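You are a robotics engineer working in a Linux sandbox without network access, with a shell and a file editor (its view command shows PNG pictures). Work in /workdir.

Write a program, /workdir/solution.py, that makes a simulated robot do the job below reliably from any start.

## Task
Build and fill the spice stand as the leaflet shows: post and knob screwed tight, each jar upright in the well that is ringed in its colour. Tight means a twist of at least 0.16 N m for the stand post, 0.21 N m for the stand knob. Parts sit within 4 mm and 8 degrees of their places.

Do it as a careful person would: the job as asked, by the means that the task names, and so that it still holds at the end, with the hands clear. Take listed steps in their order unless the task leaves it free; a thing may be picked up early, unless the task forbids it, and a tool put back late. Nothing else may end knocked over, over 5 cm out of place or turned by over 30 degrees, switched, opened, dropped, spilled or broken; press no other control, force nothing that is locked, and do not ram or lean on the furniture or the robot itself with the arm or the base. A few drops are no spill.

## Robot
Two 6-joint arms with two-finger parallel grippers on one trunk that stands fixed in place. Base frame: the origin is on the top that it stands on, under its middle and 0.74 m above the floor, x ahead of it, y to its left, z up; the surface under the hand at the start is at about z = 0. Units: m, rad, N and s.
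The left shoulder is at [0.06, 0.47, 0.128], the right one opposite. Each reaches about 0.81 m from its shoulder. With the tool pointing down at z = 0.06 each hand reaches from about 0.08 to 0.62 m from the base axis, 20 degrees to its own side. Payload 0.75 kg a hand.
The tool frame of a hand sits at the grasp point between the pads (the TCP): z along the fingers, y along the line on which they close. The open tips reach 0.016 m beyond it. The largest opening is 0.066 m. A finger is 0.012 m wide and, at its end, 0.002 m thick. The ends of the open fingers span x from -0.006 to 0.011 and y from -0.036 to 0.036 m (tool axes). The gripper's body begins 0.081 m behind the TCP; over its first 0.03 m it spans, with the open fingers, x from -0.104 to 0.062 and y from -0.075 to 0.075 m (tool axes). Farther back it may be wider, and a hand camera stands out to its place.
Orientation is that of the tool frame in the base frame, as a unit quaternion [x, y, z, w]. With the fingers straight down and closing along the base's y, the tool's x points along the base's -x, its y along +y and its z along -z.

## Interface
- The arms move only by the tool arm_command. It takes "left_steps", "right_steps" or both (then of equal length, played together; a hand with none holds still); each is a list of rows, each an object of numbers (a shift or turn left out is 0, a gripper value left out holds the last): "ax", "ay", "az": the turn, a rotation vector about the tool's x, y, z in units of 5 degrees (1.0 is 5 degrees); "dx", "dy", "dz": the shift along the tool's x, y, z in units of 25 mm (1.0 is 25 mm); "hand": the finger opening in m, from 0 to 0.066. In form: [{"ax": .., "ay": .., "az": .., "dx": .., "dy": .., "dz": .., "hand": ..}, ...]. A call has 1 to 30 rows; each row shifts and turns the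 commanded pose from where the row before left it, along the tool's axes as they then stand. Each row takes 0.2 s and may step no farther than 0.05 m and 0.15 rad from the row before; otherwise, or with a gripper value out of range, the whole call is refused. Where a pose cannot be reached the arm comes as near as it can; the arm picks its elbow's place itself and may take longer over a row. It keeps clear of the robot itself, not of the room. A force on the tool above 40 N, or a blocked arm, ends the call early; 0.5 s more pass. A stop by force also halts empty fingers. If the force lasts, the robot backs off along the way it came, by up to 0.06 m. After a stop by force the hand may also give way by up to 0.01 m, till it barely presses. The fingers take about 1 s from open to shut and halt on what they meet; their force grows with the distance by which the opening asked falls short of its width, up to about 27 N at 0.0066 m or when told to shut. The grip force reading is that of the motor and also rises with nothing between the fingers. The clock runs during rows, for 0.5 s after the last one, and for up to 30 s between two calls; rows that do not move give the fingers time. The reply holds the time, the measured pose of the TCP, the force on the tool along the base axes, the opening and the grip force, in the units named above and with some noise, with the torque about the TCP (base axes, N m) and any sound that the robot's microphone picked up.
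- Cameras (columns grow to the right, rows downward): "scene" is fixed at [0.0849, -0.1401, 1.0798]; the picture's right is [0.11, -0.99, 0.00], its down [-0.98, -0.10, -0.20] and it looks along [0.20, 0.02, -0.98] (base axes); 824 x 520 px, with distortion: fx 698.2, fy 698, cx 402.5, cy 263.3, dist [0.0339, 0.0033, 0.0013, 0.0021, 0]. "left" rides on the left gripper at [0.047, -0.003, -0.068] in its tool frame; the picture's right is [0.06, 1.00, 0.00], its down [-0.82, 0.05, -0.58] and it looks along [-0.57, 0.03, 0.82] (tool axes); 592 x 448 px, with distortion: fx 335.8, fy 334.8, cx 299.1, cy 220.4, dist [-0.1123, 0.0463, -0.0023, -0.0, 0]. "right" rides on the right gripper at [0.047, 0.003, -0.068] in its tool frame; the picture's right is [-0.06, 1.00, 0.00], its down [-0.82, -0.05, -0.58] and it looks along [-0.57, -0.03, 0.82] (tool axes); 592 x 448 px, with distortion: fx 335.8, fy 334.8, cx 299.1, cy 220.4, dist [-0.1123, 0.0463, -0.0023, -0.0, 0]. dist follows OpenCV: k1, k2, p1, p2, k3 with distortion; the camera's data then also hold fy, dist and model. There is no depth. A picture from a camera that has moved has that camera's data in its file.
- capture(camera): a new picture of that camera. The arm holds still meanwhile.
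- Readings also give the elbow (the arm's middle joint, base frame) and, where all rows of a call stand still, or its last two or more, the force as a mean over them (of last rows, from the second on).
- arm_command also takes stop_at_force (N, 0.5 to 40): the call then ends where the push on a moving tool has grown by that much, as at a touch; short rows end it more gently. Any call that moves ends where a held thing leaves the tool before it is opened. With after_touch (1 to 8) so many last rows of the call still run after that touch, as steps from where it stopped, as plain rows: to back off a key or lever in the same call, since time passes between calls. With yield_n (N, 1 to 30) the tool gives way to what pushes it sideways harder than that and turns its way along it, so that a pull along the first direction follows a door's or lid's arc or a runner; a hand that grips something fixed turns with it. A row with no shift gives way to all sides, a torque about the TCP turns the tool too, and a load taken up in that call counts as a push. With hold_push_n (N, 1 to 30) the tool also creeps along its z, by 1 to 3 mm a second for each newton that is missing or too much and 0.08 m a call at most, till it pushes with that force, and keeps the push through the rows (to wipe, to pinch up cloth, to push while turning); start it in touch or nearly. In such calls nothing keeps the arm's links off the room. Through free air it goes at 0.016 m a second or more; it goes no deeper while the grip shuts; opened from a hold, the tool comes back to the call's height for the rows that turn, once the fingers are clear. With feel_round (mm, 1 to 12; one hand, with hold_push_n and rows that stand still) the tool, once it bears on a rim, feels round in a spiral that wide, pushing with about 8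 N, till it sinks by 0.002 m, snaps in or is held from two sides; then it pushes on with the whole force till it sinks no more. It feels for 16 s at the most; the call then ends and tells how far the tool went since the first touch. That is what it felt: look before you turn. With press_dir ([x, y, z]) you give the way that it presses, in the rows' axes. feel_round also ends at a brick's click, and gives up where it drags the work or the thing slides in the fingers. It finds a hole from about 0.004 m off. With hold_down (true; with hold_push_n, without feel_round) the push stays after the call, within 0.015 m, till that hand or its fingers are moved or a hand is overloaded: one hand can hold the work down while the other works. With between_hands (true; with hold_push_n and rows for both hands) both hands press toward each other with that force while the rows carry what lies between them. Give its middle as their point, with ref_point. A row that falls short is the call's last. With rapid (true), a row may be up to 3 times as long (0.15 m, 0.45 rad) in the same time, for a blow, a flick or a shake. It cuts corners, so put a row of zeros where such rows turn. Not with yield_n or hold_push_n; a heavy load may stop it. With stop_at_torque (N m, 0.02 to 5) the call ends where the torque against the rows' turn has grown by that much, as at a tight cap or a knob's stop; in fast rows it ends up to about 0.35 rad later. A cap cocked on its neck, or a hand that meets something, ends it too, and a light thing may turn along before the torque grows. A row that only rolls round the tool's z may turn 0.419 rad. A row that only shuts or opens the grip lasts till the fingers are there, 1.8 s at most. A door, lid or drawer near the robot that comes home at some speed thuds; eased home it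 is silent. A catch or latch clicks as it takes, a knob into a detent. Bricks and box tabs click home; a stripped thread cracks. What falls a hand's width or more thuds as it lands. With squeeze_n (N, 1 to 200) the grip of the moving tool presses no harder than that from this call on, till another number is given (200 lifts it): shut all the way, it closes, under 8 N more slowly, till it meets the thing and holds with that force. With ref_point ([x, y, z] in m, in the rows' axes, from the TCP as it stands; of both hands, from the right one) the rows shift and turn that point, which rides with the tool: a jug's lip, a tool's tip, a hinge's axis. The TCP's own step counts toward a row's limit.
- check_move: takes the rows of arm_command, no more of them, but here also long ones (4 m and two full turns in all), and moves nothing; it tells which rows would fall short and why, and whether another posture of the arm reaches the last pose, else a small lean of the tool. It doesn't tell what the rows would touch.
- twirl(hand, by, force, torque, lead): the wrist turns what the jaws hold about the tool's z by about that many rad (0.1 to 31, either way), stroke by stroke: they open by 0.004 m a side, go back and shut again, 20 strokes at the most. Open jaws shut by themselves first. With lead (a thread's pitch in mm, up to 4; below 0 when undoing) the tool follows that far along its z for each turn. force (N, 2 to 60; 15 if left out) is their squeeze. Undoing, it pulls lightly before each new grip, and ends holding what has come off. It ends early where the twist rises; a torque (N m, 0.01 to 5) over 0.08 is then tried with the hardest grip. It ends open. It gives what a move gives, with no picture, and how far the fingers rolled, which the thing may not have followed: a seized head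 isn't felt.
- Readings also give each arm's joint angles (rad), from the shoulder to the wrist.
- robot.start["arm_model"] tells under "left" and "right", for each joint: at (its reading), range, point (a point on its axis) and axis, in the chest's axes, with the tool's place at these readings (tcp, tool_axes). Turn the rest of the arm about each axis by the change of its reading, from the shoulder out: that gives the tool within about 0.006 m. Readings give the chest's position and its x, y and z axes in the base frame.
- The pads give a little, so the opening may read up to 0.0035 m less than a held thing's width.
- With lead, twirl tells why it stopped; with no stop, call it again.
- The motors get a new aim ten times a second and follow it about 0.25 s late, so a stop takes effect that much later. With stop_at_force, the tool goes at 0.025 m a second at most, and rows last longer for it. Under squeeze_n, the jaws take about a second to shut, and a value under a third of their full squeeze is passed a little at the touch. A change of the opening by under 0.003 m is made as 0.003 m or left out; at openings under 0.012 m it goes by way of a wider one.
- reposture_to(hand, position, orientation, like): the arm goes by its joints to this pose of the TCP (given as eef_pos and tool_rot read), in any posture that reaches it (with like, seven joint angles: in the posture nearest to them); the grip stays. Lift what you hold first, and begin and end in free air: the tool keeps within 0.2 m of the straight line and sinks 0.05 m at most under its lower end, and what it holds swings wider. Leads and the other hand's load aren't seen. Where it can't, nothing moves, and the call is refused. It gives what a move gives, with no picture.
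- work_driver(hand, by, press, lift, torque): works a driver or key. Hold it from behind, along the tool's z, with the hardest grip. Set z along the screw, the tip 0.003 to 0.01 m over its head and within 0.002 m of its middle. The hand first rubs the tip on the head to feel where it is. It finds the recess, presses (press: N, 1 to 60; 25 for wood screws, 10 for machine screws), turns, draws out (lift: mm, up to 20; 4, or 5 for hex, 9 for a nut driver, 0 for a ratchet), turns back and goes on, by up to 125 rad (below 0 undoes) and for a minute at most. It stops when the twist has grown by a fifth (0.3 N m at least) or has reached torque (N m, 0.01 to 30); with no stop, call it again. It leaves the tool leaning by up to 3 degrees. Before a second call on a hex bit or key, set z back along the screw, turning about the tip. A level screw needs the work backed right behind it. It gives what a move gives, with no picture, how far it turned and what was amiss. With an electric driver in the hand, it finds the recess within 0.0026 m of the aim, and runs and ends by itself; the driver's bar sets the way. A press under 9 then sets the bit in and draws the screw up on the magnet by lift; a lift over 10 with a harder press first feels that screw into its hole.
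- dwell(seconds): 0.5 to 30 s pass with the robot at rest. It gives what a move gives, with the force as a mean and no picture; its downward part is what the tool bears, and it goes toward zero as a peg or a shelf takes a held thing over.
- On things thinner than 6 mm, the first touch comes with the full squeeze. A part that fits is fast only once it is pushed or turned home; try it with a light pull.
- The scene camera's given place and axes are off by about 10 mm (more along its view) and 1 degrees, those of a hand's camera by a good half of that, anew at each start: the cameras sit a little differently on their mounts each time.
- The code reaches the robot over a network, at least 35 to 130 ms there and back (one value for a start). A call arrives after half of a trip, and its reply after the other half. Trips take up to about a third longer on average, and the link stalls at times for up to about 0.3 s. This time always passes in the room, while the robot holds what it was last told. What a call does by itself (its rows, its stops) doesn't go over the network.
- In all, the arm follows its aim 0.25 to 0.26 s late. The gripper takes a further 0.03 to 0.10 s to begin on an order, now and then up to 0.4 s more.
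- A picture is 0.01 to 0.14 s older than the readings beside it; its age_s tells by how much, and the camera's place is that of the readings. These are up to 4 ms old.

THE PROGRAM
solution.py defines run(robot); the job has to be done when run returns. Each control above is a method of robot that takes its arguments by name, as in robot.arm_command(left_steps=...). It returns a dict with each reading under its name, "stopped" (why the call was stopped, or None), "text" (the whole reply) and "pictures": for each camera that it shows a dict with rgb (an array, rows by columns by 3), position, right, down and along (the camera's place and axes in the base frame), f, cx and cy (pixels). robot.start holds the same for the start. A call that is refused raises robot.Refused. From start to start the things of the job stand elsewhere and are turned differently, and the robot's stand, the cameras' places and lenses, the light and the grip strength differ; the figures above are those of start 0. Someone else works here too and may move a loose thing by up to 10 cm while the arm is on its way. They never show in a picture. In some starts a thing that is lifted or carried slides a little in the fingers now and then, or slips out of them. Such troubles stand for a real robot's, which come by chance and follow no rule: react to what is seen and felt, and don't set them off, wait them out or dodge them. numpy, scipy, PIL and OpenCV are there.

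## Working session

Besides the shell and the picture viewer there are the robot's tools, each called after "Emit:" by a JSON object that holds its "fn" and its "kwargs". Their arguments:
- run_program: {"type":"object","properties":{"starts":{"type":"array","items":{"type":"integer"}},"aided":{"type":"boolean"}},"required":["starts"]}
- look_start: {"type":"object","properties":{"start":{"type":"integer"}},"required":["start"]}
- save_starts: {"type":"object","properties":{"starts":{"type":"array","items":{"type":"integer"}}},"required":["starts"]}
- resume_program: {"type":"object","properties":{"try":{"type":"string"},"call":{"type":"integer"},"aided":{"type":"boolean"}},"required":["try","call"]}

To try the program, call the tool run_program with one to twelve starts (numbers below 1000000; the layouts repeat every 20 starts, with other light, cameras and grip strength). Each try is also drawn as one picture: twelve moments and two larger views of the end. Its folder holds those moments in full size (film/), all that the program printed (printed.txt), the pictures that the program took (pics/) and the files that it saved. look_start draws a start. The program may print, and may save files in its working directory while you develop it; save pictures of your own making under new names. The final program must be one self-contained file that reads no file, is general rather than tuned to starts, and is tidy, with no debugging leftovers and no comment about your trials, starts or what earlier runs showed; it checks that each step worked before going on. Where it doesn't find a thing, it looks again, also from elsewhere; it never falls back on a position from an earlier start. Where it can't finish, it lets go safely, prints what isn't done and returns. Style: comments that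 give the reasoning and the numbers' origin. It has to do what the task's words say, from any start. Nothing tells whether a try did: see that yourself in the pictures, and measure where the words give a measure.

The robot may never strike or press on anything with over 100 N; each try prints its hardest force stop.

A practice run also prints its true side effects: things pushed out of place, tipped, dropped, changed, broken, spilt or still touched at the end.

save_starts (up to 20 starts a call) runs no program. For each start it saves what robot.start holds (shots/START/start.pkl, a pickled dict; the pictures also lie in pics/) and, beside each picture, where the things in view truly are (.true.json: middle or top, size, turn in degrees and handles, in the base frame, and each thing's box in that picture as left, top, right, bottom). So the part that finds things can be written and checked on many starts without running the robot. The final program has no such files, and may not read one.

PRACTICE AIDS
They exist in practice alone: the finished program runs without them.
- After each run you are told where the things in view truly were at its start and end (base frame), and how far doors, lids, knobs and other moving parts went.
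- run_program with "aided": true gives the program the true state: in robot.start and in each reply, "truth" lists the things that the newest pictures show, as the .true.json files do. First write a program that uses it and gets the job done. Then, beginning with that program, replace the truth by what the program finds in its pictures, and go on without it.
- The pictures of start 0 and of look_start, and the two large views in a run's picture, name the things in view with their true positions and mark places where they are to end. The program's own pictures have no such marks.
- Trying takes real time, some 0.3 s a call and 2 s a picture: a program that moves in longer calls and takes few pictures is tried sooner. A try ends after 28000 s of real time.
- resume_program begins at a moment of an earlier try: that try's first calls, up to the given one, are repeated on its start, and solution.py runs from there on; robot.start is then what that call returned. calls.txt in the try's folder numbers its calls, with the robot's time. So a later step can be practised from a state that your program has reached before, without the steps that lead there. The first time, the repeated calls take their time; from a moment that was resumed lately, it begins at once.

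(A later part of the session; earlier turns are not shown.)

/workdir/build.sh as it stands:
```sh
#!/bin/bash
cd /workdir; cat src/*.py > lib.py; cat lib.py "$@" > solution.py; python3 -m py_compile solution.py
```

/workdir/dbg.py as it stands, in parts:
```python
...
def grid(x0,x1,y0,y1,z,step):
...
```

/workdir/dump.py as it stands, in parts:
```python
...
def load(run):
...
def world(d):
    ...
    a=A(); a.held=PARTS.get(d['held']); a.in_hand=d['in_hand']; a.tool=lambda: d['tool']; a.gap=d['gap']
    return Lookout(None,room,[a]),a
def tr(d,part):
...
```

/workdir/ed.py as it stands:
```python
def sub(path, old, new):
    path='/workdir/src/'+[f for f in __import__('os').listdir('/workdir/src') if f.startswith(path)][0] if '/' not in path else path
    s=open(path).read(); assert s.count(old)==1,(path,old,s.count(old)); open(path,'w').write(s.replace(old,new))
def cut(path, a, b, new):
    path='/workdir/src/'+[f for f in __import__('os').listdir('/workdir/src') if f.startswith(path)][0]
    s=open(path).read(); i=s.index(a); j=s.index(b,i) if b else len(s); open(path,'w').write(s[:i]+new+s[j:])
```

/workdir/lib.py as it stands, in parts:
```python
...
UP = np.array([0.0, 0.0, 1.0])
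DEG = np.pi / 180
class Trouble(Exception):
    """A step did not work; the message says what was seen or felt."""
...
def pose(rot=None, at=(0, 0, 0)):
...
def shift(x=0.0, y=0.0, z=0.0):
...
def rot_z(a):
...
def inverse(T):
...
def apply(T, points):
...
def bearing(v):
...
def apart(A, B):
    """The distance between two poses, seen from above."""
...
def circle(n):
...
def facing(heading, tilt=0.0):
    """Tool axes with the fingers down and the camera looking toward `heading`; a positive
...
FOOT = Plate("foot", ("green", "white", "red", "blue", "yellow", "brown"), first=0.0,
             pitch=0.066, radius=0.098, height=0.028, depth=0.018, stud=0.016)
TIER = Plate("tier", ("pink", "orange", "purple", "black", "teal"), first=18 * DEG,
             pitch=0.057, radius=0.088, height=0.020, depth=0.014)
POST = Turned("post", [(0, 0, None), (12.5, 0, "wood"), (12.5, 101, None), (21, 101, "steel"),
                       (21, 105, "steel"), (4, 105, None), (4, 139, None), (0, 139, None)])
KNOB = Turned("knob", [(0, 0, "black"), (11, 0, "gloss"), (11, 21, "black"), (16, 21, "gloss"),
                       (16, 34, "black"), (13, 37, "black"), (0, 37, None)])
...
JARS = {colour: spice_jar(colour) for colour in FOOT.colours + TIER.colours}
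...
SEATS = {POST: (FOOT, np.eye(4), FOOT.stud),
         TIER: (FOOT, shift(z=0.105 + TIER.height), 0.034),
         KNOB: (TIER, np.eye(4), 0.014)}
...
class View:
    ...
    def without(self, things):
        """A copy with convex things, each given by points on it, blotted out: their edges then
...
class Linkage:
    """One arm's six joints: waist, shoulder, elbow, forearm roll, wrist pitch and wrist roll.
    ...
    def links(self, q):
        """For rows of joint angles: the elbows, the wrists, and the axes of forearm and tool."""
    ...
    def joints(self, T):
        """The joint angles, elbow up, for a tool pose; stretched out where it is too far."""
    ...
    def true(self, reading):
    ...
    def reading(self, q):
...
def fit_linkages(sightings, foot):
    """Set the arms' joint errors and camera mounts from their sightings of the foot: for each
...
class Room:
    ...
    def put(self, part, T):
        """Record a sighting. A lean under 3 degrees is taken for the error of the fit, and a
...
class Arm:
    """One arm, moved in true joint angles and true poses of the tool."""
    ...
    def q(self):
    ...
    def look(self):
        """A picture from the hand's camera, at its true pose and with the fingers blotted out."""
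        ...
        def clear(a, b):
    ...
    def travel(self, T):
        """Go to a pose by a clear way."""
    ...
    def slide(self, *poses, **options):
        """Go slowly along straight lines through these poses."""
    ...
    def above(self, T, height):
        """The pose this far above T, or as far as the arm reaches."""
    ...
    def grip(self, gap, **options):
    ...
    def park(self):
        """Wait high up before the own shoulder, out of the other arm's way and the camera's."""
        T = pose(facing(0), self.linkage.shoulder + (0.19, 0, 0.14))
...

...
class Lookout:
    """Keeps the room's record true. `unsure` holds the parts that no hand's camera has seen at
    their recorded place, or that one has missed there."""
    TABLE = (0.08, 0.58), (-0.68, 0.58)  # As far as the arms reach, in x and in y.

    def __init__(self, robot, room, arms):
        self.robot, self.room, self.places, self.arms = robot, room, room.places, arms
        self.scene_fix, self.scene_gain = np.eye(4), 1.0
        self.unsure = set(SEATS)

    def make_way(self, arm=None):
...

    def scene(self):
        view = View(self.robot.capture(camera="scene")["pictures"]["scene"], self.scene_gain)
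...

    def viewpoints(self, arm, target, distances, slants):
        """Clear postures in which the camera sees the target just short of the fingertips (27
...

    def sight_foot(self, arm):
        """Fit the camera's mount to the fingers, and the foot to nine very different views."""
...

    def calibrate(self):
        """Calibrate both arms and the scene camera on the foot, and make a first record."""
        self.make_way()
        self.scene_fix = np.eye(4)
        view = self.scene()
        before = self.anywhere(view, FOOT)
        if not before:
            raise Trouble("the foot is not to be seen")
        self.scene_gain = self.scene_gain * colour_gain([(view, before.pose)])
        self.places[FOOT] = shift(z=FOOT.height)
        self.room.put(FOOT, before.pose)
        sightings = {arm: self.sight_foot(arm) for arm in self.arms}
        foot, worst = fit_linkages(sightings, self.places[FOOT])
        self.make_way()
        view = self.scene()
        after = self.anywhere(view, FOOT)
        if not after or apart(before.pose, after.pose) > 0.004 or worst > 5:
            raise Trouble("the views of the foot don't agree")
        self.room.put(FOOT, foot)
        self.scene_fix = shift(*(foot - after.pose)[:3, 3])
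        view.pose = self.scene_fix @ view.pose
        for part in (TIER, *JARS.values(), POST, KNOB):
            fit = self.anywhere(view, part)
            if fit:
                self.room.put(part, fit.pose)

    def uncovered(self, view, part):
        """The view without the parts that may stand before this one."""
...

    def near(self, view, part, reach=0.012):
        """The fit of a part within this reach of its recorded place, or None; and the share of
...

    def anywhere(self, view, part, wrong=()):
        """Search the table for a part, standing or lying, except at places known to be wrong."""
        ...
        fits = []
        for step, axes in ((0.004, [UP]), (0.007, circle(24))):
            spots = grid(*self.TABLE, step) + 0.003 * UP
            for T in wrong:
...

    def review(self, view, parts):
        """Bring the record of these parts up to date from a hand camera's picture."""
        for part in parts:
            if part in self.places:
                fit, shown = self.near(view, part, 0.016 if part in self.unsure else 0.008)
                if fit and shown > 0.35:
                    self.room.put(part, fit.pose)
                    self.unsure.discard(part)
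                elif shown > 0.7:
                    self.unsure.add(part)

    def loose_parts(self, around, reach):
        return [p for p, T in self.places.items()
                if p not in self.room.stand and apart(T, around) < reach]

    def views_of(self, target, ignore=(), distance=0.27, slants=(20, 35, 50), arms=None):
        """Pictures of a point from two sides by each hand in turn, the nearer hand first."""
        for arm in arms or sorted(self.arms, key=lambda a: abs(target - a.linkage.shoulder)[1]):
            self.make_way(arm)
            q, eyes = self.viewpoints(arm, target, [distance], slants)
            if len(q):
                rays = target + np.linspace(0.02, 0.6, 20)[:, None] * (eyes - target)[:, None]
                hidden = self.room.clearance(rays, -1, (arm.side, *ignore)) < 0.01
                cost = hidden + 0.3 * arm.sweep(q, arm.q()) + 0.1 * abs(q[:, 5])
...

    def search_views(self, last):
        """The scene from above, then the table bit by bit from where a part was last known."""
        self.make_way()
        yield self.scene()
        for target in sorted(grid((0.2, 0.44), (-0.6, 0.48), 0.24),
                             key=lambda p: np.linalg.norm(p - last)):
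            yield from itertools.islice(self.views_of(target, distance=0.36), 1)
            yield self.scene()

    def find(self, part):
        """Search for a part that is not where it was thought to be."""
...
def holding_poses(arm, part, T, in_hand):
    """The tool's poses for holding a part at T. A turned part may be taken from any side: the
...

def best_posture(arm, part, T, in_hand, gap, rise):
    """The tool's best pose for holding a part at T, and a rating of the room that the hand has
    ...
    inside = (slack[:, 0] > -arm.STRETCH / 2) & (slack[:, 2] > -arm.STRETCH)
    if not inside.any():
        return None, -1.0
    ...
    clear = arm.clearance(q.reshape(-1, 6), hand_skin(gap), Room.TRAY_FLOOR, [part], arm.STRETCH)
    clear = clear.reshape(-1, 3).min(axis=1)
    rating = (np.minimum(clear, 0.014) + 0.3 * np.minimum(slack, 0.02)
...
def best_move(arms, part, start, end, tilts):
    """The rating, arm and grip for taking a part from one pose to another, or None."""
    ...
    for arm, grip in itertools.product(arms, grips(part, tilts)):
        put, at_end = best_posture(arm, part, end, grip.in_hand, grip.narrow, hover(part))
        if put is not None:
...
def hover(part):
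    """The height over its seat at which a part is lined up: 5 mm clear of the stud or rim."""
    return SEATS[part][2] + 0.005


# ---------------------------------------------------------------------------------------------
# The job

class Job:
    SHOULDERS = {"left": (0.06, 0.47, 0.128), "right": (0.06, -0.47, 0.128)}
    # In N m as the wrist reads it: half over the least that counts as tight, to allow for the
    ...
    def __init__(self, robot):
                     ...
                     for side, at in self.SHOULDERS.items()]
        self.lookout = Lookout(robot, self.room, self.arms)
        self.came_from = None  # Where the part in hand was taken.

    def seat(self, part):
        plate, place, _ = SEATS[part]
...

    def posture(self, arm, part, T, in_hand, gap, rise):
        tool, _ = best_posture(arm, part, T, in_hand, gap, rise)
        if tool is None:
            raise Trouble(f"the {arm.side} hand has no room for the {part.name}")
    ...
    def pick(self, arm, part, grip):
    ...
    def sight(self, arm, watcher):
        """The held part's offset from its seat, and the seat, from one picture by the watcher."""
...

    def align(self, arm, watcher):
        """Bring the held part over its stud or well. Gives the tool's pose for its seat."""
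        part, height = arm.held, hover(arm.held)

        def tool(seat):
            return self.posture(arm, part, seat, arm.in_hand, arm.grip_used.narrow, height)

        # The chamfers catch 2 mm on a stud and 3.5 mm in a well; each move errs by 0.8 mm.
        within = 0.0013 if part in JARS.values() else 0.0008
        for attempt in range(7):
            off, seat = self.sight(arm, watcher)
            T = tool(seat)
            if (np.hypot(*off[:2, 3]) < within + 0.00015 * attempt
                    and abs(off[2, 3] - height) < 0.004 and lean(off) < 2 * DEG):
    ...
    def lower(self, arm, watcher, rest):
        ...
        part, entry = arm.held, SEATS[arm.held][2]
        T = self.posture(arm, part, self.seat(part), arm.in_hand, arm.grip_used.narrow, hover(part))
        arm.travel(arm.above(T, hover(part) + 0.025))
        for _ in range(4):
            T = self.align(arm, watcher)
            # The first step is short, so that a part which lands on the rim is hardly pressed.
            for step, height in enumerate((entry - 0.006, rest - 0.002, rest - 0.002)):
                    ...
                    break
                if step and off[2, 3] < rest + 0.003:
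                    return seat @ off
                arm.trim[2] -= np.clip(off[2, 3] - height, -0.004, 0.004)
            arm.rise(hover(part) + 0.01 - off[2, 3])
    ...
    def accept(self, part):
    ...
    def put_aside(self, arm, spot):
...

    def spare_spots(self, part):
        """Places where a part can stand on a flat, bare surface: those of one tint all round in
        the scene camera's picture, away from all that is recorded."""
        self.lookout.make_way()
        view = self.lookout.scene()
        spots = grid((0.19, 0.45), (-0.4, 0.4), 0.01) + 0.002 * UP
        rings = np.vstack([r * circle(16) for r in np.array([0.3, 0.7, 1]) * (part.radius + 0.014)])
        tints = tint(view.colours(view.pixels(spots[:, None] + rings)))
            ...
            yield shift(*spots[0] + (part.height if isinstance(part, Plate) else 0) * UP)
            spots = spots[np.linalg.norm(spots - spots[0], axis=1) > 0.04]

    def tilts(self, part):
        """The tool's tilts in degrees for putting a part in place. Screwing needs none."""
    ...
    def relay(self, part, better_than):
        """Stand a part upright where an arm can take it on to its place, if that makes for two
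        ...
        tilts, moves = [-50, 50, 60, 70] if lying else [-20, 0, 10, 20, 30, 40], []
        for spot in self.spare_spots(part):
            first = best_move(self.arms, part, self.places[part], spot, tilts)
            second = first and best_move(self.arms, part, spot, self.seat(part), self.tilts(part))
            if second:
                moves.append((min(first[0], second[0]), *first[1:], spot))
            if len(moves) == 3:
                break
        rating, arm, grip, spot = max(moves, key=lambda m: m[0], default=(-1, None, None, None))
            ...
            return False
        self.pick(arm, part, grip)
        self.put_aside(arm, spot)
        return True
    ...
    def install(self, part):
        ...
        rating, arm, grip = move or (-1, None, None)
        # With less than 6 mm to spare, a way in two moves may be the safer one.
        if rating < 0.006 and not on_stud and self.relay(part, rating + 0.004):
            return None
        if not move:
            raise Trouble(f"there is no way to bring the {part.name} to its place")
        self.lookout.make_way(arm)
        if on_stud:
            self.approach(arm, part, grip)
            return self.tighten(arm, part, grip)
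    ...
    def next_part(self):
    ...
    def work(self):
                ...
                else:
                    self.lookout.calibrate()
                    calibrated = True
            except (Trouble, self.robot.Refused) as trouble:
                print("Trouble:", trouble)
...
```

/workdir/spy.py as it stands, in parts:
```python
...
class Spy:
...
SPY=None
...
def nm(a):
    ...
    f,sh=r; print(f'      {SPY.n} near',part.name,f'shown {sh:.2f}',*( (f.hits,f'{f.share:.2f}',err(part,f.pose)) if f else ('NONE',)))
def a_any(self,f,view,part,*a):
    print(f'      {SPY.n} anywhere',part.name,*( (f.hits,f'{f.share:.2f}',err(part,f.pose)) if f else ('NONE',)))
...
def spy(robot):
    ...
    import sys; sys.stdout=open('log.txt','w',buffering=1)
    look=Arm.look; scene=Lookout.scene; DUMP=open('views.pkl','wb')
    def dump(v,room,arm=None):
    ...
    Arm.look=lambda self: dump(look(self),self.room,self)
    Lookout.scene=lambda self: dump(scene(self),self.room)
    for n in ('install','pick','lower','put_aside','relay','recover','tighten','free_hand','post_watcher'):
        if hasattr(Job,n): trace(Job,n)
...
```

View /workdir/v.png

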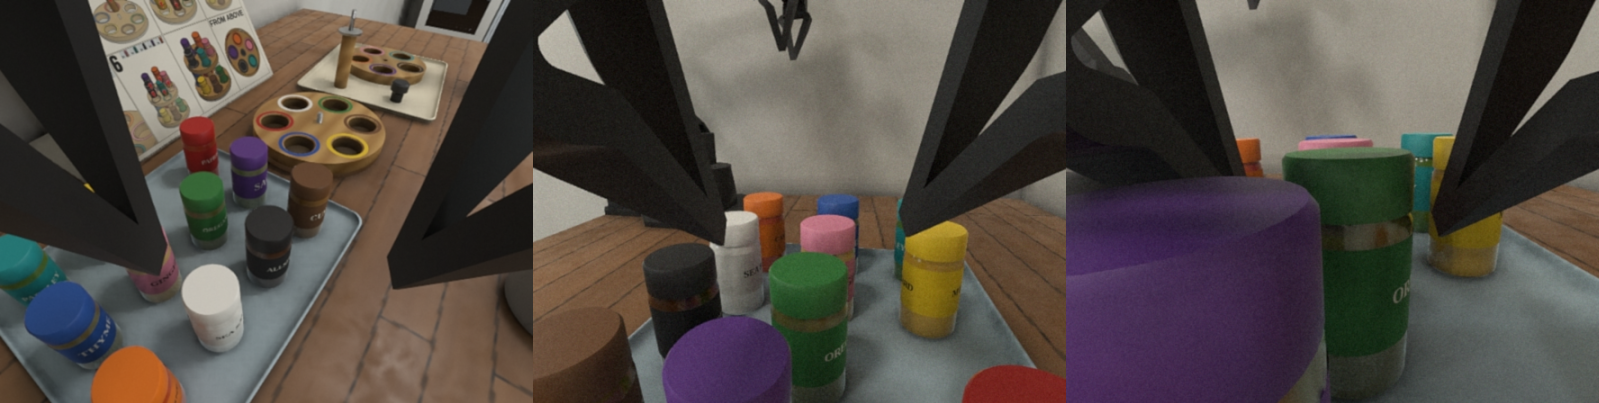

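```bash
cd /workdir && ls runs/020_start7 runs/020_start7/film; cat runs/020_start7/printed.txt | head; sed -n 42,50p runs/020_start7/log.txt | cut -c1-300; sed -n 146,156p runs/017_start7/log.txt | cut -c1-300; sed -n 150,158p runs/017_start7/calls.txt; python3 - <<'E'
from dump import *
for run,n in (('020_start7',57),('017_start7',155)):
    d=load(run)[n]; L=Linkage((0.06,-0.47,0.128)); q=L.joints(d['tool']); print(q, d['tool'].round(3)); print([a[0].round(3) for a in L.links(q[None])[:2]])
E
```

```text
runs/020_start7:
calls.txt
film
film.png
log.txt
pics
printed.txt
solution.py
views.pkl

runs/020_start7/film:
00_0s.png
01_25s.png
02_51s.png
03_98s.png
04_129s.png
05_162s.png
06_232s.png
07_291s.png
08_369s.png
09_519s.png
10_647s.png
11_761s.png
[53 t111 cpu16] install green jar
[54 t114 cpu16] pick right green jar tilt40
      57 near white jar shown 0.57 53 0.78 err [ 8 -3  0] tilt 0.4/0
      57 near orange jar shown 0.65 80 0.82 err [ 8 -2  0] tilt 0.8/0
      57 near purple jar shown 0.35 55 0.81 err [ 18 -11   0] tilt 2.2/2
      57 near black jar shown 0.78 106 0.85 err [ 7 -3  0] tilt 0.2/0
      57 near green jar shown 0.89 116 0.86 err [ 6 -5  0] tilt 0.2/0
      57 near brown jar shown 0.46 55 0.87 err [ 7 -4  1] tilt 0.5/0
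      57 near teal jar shown 0.31 NONE
[150 t494 cpu22] install white jar
[150 t494 cpu22] pick right white jar tilt40
      155 near orange jar shown 0.69 93 0.91 err [ 7 -4  1] tilt 0.2/0
      155 near black jar shown 0.41 NONE
      155 near teal jar shown 0.14 NONE
      155 near white jar shown 0.77 89 0.87 err [ 7 -3  1] tilt 0.4/0
      155 near pink jar shown 0.84 105 0.79 err [ 5 -5  1] tilt 0.2/0
      155 near yellow jar shown 1.00 137 0.86 err [ 5 -5  1] tilt 0.2/0
      155 near purple jar shown 0.00 NONE
      155 near blue jar shown 0.75 106 0.92 err [ 7 -5  1] tilt 0.2/0
      158 near white jar shown 0.76 81 0.89 err [ 6 -3  0] tilt 0.2/0
150 493.9 s capture
151 495.3 s arm_command
152 497.1 s arm_command
153 498.9 s arm_command
154 500.7 s arm_command
155 500.8 s capture
156 503.0 s arm_command
157 505.9 s arm_command
158 506.0 s capture
[ 0.9185  0.686   1.0159  0.615   1.0554 -1.1194] [[ 0.202 -0.966 -0.159  0.352]
 [-0.742 -0.257  0.619  0.078]
 [-0.639 -0.007 -0.769  0.13 ]
 [ 0.     0.     0.     1.   ]]
[array([ 0.203, -0.282,  0.322]), array([ 0.384, -0.046,  0.283])]
[ 1.2495  0.6207  1.1444  0.0809  0.6778 -0.126 ] [[-0.181 -0.971  0.155  0.254]
 [-0.742  0.238  0.627  0.146]
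 [-0.646 -0.002 -0.764  0.127]
 [ 0.     0.     0.     1.   ]]
[array([ 0.13 , -0.258,  0.337]), array([0.223, 0.021, 0.279])]
```

```bash
cd /workdir && cp -r src src_b && python3 - <<'E'
from ed import *
# --- lookout without the scene camera
sub('g_','''        self.scene_fix, self.scene_gain = np.eye(4), 1.0
''','')
sub('g_','''    """Keeps the room's record true. `unsure` holds the parts that no hand's camera has seen at
    their recorded place, or that one has missed there."""
    TABLE = (0.08, 0.58), (-0.68, 0.58)  # As far as the arms reach, in x and in y.

    def __init__(self, robot, room, arms):
        self.robot, self.room, self.places, self.arms = robot, room, room.places, arms
''','''    """Keeps the room's record true, with the hands' cameras: the scene camera may look past an
    arm or along the table. `unsure` holds the parts whose recorded place no picture has
    confirmed yet, or that one has missed there."""
    TABLE = (0.08, 0.58), (-0.68, 0.58)  # As far as the arms reach, in x and in y.
    MIDDLE = np.array([0.33, -0.05, 0.0])

    def __init__(self, room, arms):
        self.room, self.places, self.arms = room, room.places, arms
''')
cut('g_','    def scene(self):','    def viewpoints','')
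cut('g_','    def calibrate(self):','    def uncovered','''    def calibrate(self):
        """Find the foot and calibrate both arms on it."""
        fits = (self.anywhere(view, FOOT) for view in self.search_views(self.MIDDLE))
        fit = next(filter(None, fits), None)
        if not fit:
            raise Trouble("the foot is not to be found")
        self.places[FOOT] = shift(z=FOOT.height)
        self.room.put(FOOT, fit.pose)
        foot, worst = fit_linkages({arm: self.sight_foot(arm) for arm in self.arms},
                                   self.places[FOOT])
        self.room.put(FOOT, foot)
        # The first arm looks once more, in case the foot has been moved meanwhile.
        fit, _ = self.near(next(self.views_of(foot[:3, 3], arms=self.arms[:1])), FOOT)
        if not fit or apart(fit.pose, foot) > 0.005 or worst > 5:
            raise Trouble("the views of the foot don't agree")

    def survey(self):
        """Make a first record of what stands to the left and to the right of the foot."""
        for side in (0.3, -0.3):
            target = self.places[FOOT][:3, 3] + (0, side, 0)
            for view in itertools.islice(self.views_of(target, (), 0.38, (10, 20)), 2):
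                for part in (TIER, *JARS.values(), POST, KNOB):
                    fit = part not in self.places and self.anywhere(view, part, lying=False)
                    if fit and fit.share > 0.6:
                        self.room.put(part, fit.pose)

''')
sub('g_','def anywhere(self, view, part, wrong=()):','def anywhere(self, view, part, wrong=(), lying=True):')
sub('g_','for step, axes in ((0.004, [UP]), (0.007, circle(24))):','for step, axes in [(0.004, [UP])] + lying * [(0.007, circle(24))]:')
cut('g_','    def review(self','    def loose_parts','''    def review(self, view, parts):
        """Bring the record of these parts up to date from a picture."""
        fits = {}
        for part in set(parts) & set(self.places):
            fit, shown = self.near(view, part, 0.016 if part in self.unsure else 0.008)
            if fit and shown > 0.35:
                fits[part] = fit.pose
            elif shown > 0.7:
                self.unsure.add(part)
        # A shift that the parts share is the arm's own error in this posture, up to 10 mm. The
        # hidden ones go along with it, and one that has shifted otherwise needs another look.
        shifts = {p: apply(T, p.middle) - apply(self.places[p], p.middle) for p, T in fits.items()}
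        shared = np.median(list(shifts.values()), axis=0) if len(shifts) > 2 else None
        for part in set(parts) & set(self.places):
            if part in fits:
                self.room.put(part, fits[part])
                self.unsure.discard(part)
                if shared is not None and np.linalg.norm(shifts[part] - shared) > 0.008:
                    self.unsure.add(part)
            elif shared is not None:
                self.room.put(part, shift(*shared) @ self.places[part])

''')
cut('g_','    def search_views','    def find(','''    def search_views(self, last):
        """The table bit by bit, beginning where a part was last known."""
        for target in [last] + sorted(grid((0.2, 0.44), (-0.6, 0.48), 0.24),
                                      key=lambda p: np.linalg.norm(p - last)):
            yield from itertools.islice(self.views_of(target, distance=0.36), 2)

''')
sub('i_','Lookout(robot, self.room, self.arms)','Lookout(self.room, self.arms)')
sub('i_','''                    self.lookout.calibrate()
''','''                    self.lookout.calibrate()
                    self.lookout.survey()
''')
sub('f_',"out of the other arm's way and the camera's.","out of the other arm's way.")
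# --- twist
cut('h_','def best_posture','    if not inside.any()','''def best_posture(arm, part, T, in_hand, gap, rise, twist=0.0):
    """The tool's best pose for holding a part at T, and a rating of the room that the hand has
    there and on its way straight down from `rise` above, twisting the part to and fro; None
    where it has none."""
    tools = holding_poses(arm, part, T, in_hand)
    way = dict.fromkeys([(0, 0), (rise / 2, twist), (rise / 2, -twist), (rise, 0)])
    q = np.array([[arm.linkage.joints(twisted(tool, in_hand, *step)) for step in way]
                  for tool in tools])
    slack = arm.slack(q.reshape(-1, 6)).reshape(-1, len(way))
    inside = (slack[:, 0] > -arm.STRETCH / 2) & (slack.min(axis=1) > -arm.STRETCH)
''')
sub('h_','clear = clear.reshape(-1, 3).min(axis=1)','clear = clear.reshape(-1, len(way)).min(axis=1)')
sub('h_','''def best_posture(''','''def twisted(tool, in_hand, height, angle):
    """The tool's pose with the part that it holds raised and turned about its own axis."""
    return shift(z=height) @ tool @ in_hand @ pose(rot_z(angle)) @ inverse(in_hand)


def best_posture(''')
sub('h_','best_posture(arm, part, end, grip.in_hand, grip.narrow, hover(part))','best_posture(arm, part, end, grip.in_hand, grip.narrow, hover(part),\n                                   wiggle(part))')
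sub('h_','''    return SEATS[part][2] + 0.005
''','''    return SEATS[part][2] + 0.005


def wiggle(part):
    """A well is only 1 mm wider than its jar. Twisted to and fro by this much on its way in,
    the jar slips off the well's bevel instead of sticking there."""
    return 4 * DEG if part in JARS.values() else 0.0
''')
sub('i_','''    def posture(self, arm, part, T, in_hand, gap, rise):
        tool, _ = best_posture(arm, part, T, in_hand, gap, rise)
''','''    def posture(self, arm, part, T, *how):
        tool, _ = best_posture(arm, part, T, *how)
''')
sub('i_','''        part, height = arm.held, hover(arm.held)

        def tool(seat):
            return self.posture(arm, part, seat, arm.in_hand, arm.grip_used.narrow, height)

''','''        part, height = arm.held, hover(arm.held)
''')
sub('i_','''            T = tool(seat)
''','''            T = self.seating(arm, seat)
''')
sub('i_','''    def align(self''','''    def seating(self, arm, seat):
        """The tool's pose with the held part in its seat."""
        part = arm.held
        return self.posture(arm, part, seat, arm.in_hand, arm.grip_used.narrow, hover(part),
                            wiggle(part))

    def align(self''')
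sub('i_','''        T = self.posture(arm, part, self.seat(part), arm.in_hand, arm.grip_used.narrow, hover(part))
        arm.travel(arm.above(T, hover(part) + 0.025))
''','''        arm.travel(arm.above(self.seating(arm, self.seat(part)), hover(part) + 0.025))
        # The first stage is short, so that a part which lands on the rim is hardly pressed.
        way_in = [(entry - 0.006, 0)]
        if wiggle(part):
            way_in = [(entry - depth, way * wiggle(part))
                      for depth, way in ((0.003, 0), (0.005, 1), (0.008, -1), (0.009, 0))]
''')
cut('i_','            # The first step is short','                off, seat = self.sight(arm, watcher)\n                if off[2, 3] > entry','''            for stage, way in enumerate([way_in] + 2 * [[(rest - 0.002, 0)]]):
                arm.slide(*(twisted(T, arm.in_hand, *step) for step in way), stop_at_force=25)
''')
sub('i_','if step and off[2, 3] < rest + 0.003','if stage and off[2, 3] < rest + 0.003')
sub('i_','np.clip(off[2, 3] - height, -0.004, 0.004)','np.clip(off[2, 3] - way[-1][0], -0.004, 0.004)')
# --- spare spots from a hand's picture
cut('i_','    def spare_spots','        spots = grid(','''    def spare_spots(self, part):
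        """Places where a part can stand on a flat, bare surface: those of one tint all round in
        a picture from above, away from all that is recorded."""
        free = [arm for arm in self.arms if not arm.held]
        view = next(self.lookout.views_of(np.array([0.27, 0, 0]), (), 0.42, (10, 20), free))
        view = view.without(apply(T, other.skin) for other, T in self.places.items())
''')
sub('/workdir/spy.py','look=Arm.look; scene=Lookout.scene;','look=Arm.look;')
sub('/workdir/spy.py','    Lookout.scene=lambda self: dump(scene(self),self.room)\n','')
sub('/workdir/spy.py','def a_any(self,f,view,part,*a):','def a_any(self,f,view,part,*a):')
sub('/workdir/dump.py','Lookout(None,room,[a])','Lookout(room,[a])')
E
./build.sh spy.py
cat > t14.py <<'E'
from dbg import *
from t13 import truth
class R: pass
def setup(s):
    r=R(); r.start=pickle.load(open(f'shots/{s}/start.pkl','rb')); tr=truth(f'shots/{s}/pics/000_scene.true.json')
    try: tr={**truth(f'shots/{s+100}/pics/000_scene.true.json'),**tr}
    except Exception: pass
    job=Job(r); room,arms=job.room,job.arms
    for a in arms:
        a.reading=a.linkage.joints(pose(facing(0), a.linkage.shoulder + (0.19, 0, 0.14)))
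    room.hands.clear()
    P=room.places
    P[FOOT]=pose(rot_z(tr['foot']['yaw']*DEG),tr['foot']['centre'][:2]+[0.028])
    P[TIER]=pose(rot_z(tr['tier']['yaw']*DEG),tr['tier']['centre'][:2]+[0.024])
    for c in JARS:
        if c in tr: P[JARS[c]]=shift(*tr[c]['centre'][:2],0.004)
    P[POST]=shift(*tr['post']['centre'][:2],0.004)
    P[KNOB]=shift(*(tr['knob']['centre'][:2] if 'knob' in tr else np.array(tr['post']['centre'][:2])-(0.11,0)),0.004)
    return job
if __name__=='__main__':
  for s in map(int,sys.argv[1:]):
    job=setup(s); P=job.places; out=[]; t=time.time()
    while job.next_part():
        p=job.next_part()
        m=p in P and best_move(job.arms,p,P[p],job.seat(p),job.tilts(p))
        out.append(f"{p.name.split()[0][:4]}:"+(f"{m[1].side[0]}{np.arccos(-m[2].in_hand[2,2])/DEG:.0f}/{m[0]*1000:.0f}" if m else '-' if p not in P else 'RELAY')); job.accept(p)
    print(s,round(time.time()-t),P[FOOT][:2,3],round(bearing(P[FOOT][:,0])/DEG),*out,flush=True)
E
(python3 t14.py 0 1 2 3 4 5 6 7 8 9 > tmp/a.txt & python3 t14.py 10 11 12 13 14 15 16 17 18 19 > tmp/b.txt; wait); cat tmp/a.txt tmp/b.txt
```

```text
0 3 [ 0.332 -0.112] -86 post:r0/18 gree:r30/11 brow:r10/18 whit:r40/5 yell:l20/16 red:l30/16 blue:l30/16 tier:r0/14 knob:r0/14 pink:RELAY teal:l40/6 oran:l40/6 blac:l30/17 purp:l40/14
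1 3 [ 0.332 -0.112] -86 post:r0/18 gree:r40/9 brow:r10/18 whit:r40/5 yell:l20/16 red:l30/16 blue:l30/16 tier:r0/13 knob:r0/14 pink:RELAY teal:l40/6 oran:l40/6 blac:l30/17 purp:l40/14
2 2 [ 0.332 -0.112] -86 post:r0/18 gree:r40/3 brow:r20/17 whit:RELAY yell:l20/16 red:l30/16 blue:l20/14 tier:r0/13 knob:r0/14 pink:RELAY teal:l40/6 oran:l40/6 blac:l30/17 purp:l40/14
3 2 [ 0.332 -0.062] -86 post:r0/18 gree:RELAY brow:r30/15 whit:RELAY yell:l10/18 red:l20/16 blue:l20/14 tier:r0/14 knob:r0/14 pink:l40/12 teal:l40/12 oran:l40/13 blac:l20/18 purp:l30/16
4 3 [ 0.332 -0.062] -86 post:r0/18 gree:RELAY brow:r30/15 whit:RELAY yell:l10/18 red:l20/16 blue:l30/15 tier:r0/14 knob:r0/14 pink:l40/13 teal:l40/12 oran:l40/13 blac:l20/18 purp:l30/16
5 3 [ 0.332 -0.112] -86 post:r0/18 gree:r30/7 brow:r10/18 whit:r40/5 yell:l20/16 red:l30/16 blue:l30/15 tier:r0/14 knob:r0/14 pink:RELAY teal:l40/6 oran:l40/6 blac:l30/17 purp:l40/14
6 3 [ 0.332 -0.112] -86 post:r0/18 gree:r40/8 brow:r20/17 whit:r40/-1 yell:l20/15 red:l30/16 blue:l20/14 tier:r0/14 knob:r0/14 pink:RELAY teal:l40/6 oran:l40/6 blac:l30/17 purp:l40/14
7 3 [ 0.332 -0.112] -86 post:r0/18 gree:r30/9 brow:r10/18 whit:r40/6 yell:l20/16 red:l30/16 blue:l30/16 tier:r0/13 knob:r0/14 pink:RELAY teal:l40/6 oran:l40/6 blac:l30/17 purp:l40/14
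8 3 [ 0.332 -0.112] -86 post:r0/18 gree:r40/6 brow:r20/16 whit:RELAY yell:l20/15 red:l30/16 blue:l20/14 tier:r0/13 knob:r0/14 pink:RELAY teal:l40/6 oran:l40/6 blac:l30/17 purp:l40/14
9 3 [ 0.332 -0.112] -86 post:r0/18 gree:r40/3 brow:r20/17 whit:RELAY yell:l20/16 red:l30/16 blue:l20/14 tier:r0/13 knob:r0/14 pink:RELAY teal:l40/6 oran:l40/6 blac:l30/17 purp:l40/14
10 3 [ 0.332 -0.112] -86 post:r0/18 gree:r40/5 brow:r20/16 whit:RELAY yell:l20/16 red:l30/16 blue:l20/14 tier:r0/13 knob:r0/14 pink:RELAY teal:l40/6 oran:l40/6 blac:l30/17 purp:l40/14
11 3 [ 0.332 -0.112] -86 post:r0/18 gree:r30/9 brow:r10/18 whit:r40/6 yell:l20/16 red:l30/16 blue:l30/16 tier:r0/13 knob:r0/14 pink:RELAY teal:l40/6 oran:l40/6 blac:l30/17 purp:l40/14
12 2 [ 0.332 -0.112] -86 post:r0/18 gree:r40/7 brow:r10/18 whit:r40/3 yell:l20/16 red:l30/16 blue:l20/14 tier:r0/14 knob:r0/14 pink:RELAY teal:l40/6 oran:l40/6 blac:l30/17 purp:l40/14
13 2 [ 0.346 -0.062] -88 post:r0/18 gree:RELAY brow:r30/14 whit:RELAY yell:l10/18 red:l30/16 blue:l30/16 tier:r0/14 knob:r0/14 pink:l40/12 teal:l40/11 oran:l40/12 blac:l20/18 purp:l30/16
14 3 [ 0.332 -0.112] -86 post:r0/18 gree:r40/7 brow:r20/17 whit:r40/-0 yell:l20/16 red:l30/16 blue:l20/14 tier:r0/14 knob:r0/14 pink:RELAY teal:l40/6 oran:l40/6 blac:l30/17 purp:l40/14
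15 2 [ 0.332 -0.112] -86 post:r0/18 gree:r40/1 brow:r20/17 whit:RELAY yell:l20/16 red:l30/16 blue:l20/14 tier:r0/13 knob:r0/14 pink:RELAY teal:l40/6 oran:l40/6 blac:l30/17 purp:l40/14
16 3 [ 0.332 -0.012] -86 post:r0/16 gree:RELAY brow:l10/16 whit:RELAY yell:l10/18 red:l10/17 blue:l30/15 tier:r0/14 knob:r0/7 pink:l30/16 teal:l20/14 oran:l30/14 blac:l10/19 purp:l20/17
17 3 [ 0.338 -0.113] -86 post:r0/18 gree:r40/9 brow:r20/17 whit:RELAY yell:l20/16 red:l30/15 blue:l30/16 tier:r0/13 knob:r0/14 pink:RELAY teal:l40/6 oran:l40/5 blac:l30/17 purp:l40/14
18 2 [ 0.332 -0.112] -86 post:r0/18 gree:r40/4 brow:r20/16 whit:RELAY yell:l20/16 red:l30/16 blue:l20/14 tier:r0/13 knob:r0/14 pink:RELAY teal:l40/6 oran:l40/6 blac:l30/17 purp:l40/14
19 3 [ 0.332 -0.012] -86 post:r0/16 gree:RELAY brow:l10/16 whit:RELAY yell:l10/17 red:l10/17 blue:l30/15 tier:r0/14 knob:r0/7 pink:l30/16 teal:l20/14 oran:l30/14 blac:l10/19 purp:l20/17
```

```bash
cd /workdir && python3 - <<'E'
from ed import *
sub('i_','''        # With less than 6 mm to spare, a way in two moves may be the safer one.
        if rating < 0.006 and not on_stud and self.relay(part, rating + 0.004):
            return None
''','''        # With less than 9 mm to spare, a way in two moves may be the safer one for a jar.
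        cramped = rating < 0.009 and part in JARS.values() and part not in self.relayed
        if (cramped or not move) and not on_stud and self.relay(part, rating + 0.003):
            return self.relayed.add(part)
''')
sub('i_','''        self.came_from = None  # Where the part in hand was taken.
''','''        self.came_from = None  # Where the part in hand was taken.
        self.relayed = set()
''')
sub('i_','''            if len(moves) == 3:
''','''            if len(moves) == 6:
''')
sub('i_','''        for spot in self.spare_spots(part):
            first =''','''        for spot in self.spare_spots(part):
            self.room.hands.clear()
            first =''')
sub('i_','''        self.pick(arm, part, grip)
        self.put_aside(arm, spot)''','''        self.lookout.make_way(arm)
        self.pick(arm, part, grip)
        self.put_aside(arm, spot)''')
sub('i_','''            spots = spots[np.linalg.norm(spots - spots[0], axis=1) > 0.04]''','''            spots = spots[np.linalg.norm(spots - spots[0], axis=1) > 0.03]''')
sub('i_','grid((0.19, 0.45), (-0.4, 0.4), 0.01)','grid((0.16, 0.45), (-0.4, 0.4), 0.01)')
E
cat >> spy.py <<'E'
_bm=best_move
def best_move(arms,part,start,end,tilts):
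    m=_bm(arms,part,start,end,tilts); print('      plan',part.name,start[:3,3].round(3),end[:3,3].round(3),m and (round(m[0]*1000),nm(m[1]),nm(m[2]))); return m
_roll=Arm.roll
def roll(self,angle,*a,**k):
    r=_roll(self,angle,*a,**k); print(f'      {SPY.n} roll {angle:.2f} -> {self.reading[5]:.2f}',self.reply[self.side+'_ft_torque'][2],self.reply[self.side+'_contact_force'][2],self.gap,r or ''); return r
Arm.roll=roll
E
./build.sh spy.py
```

```text
(no output)
```

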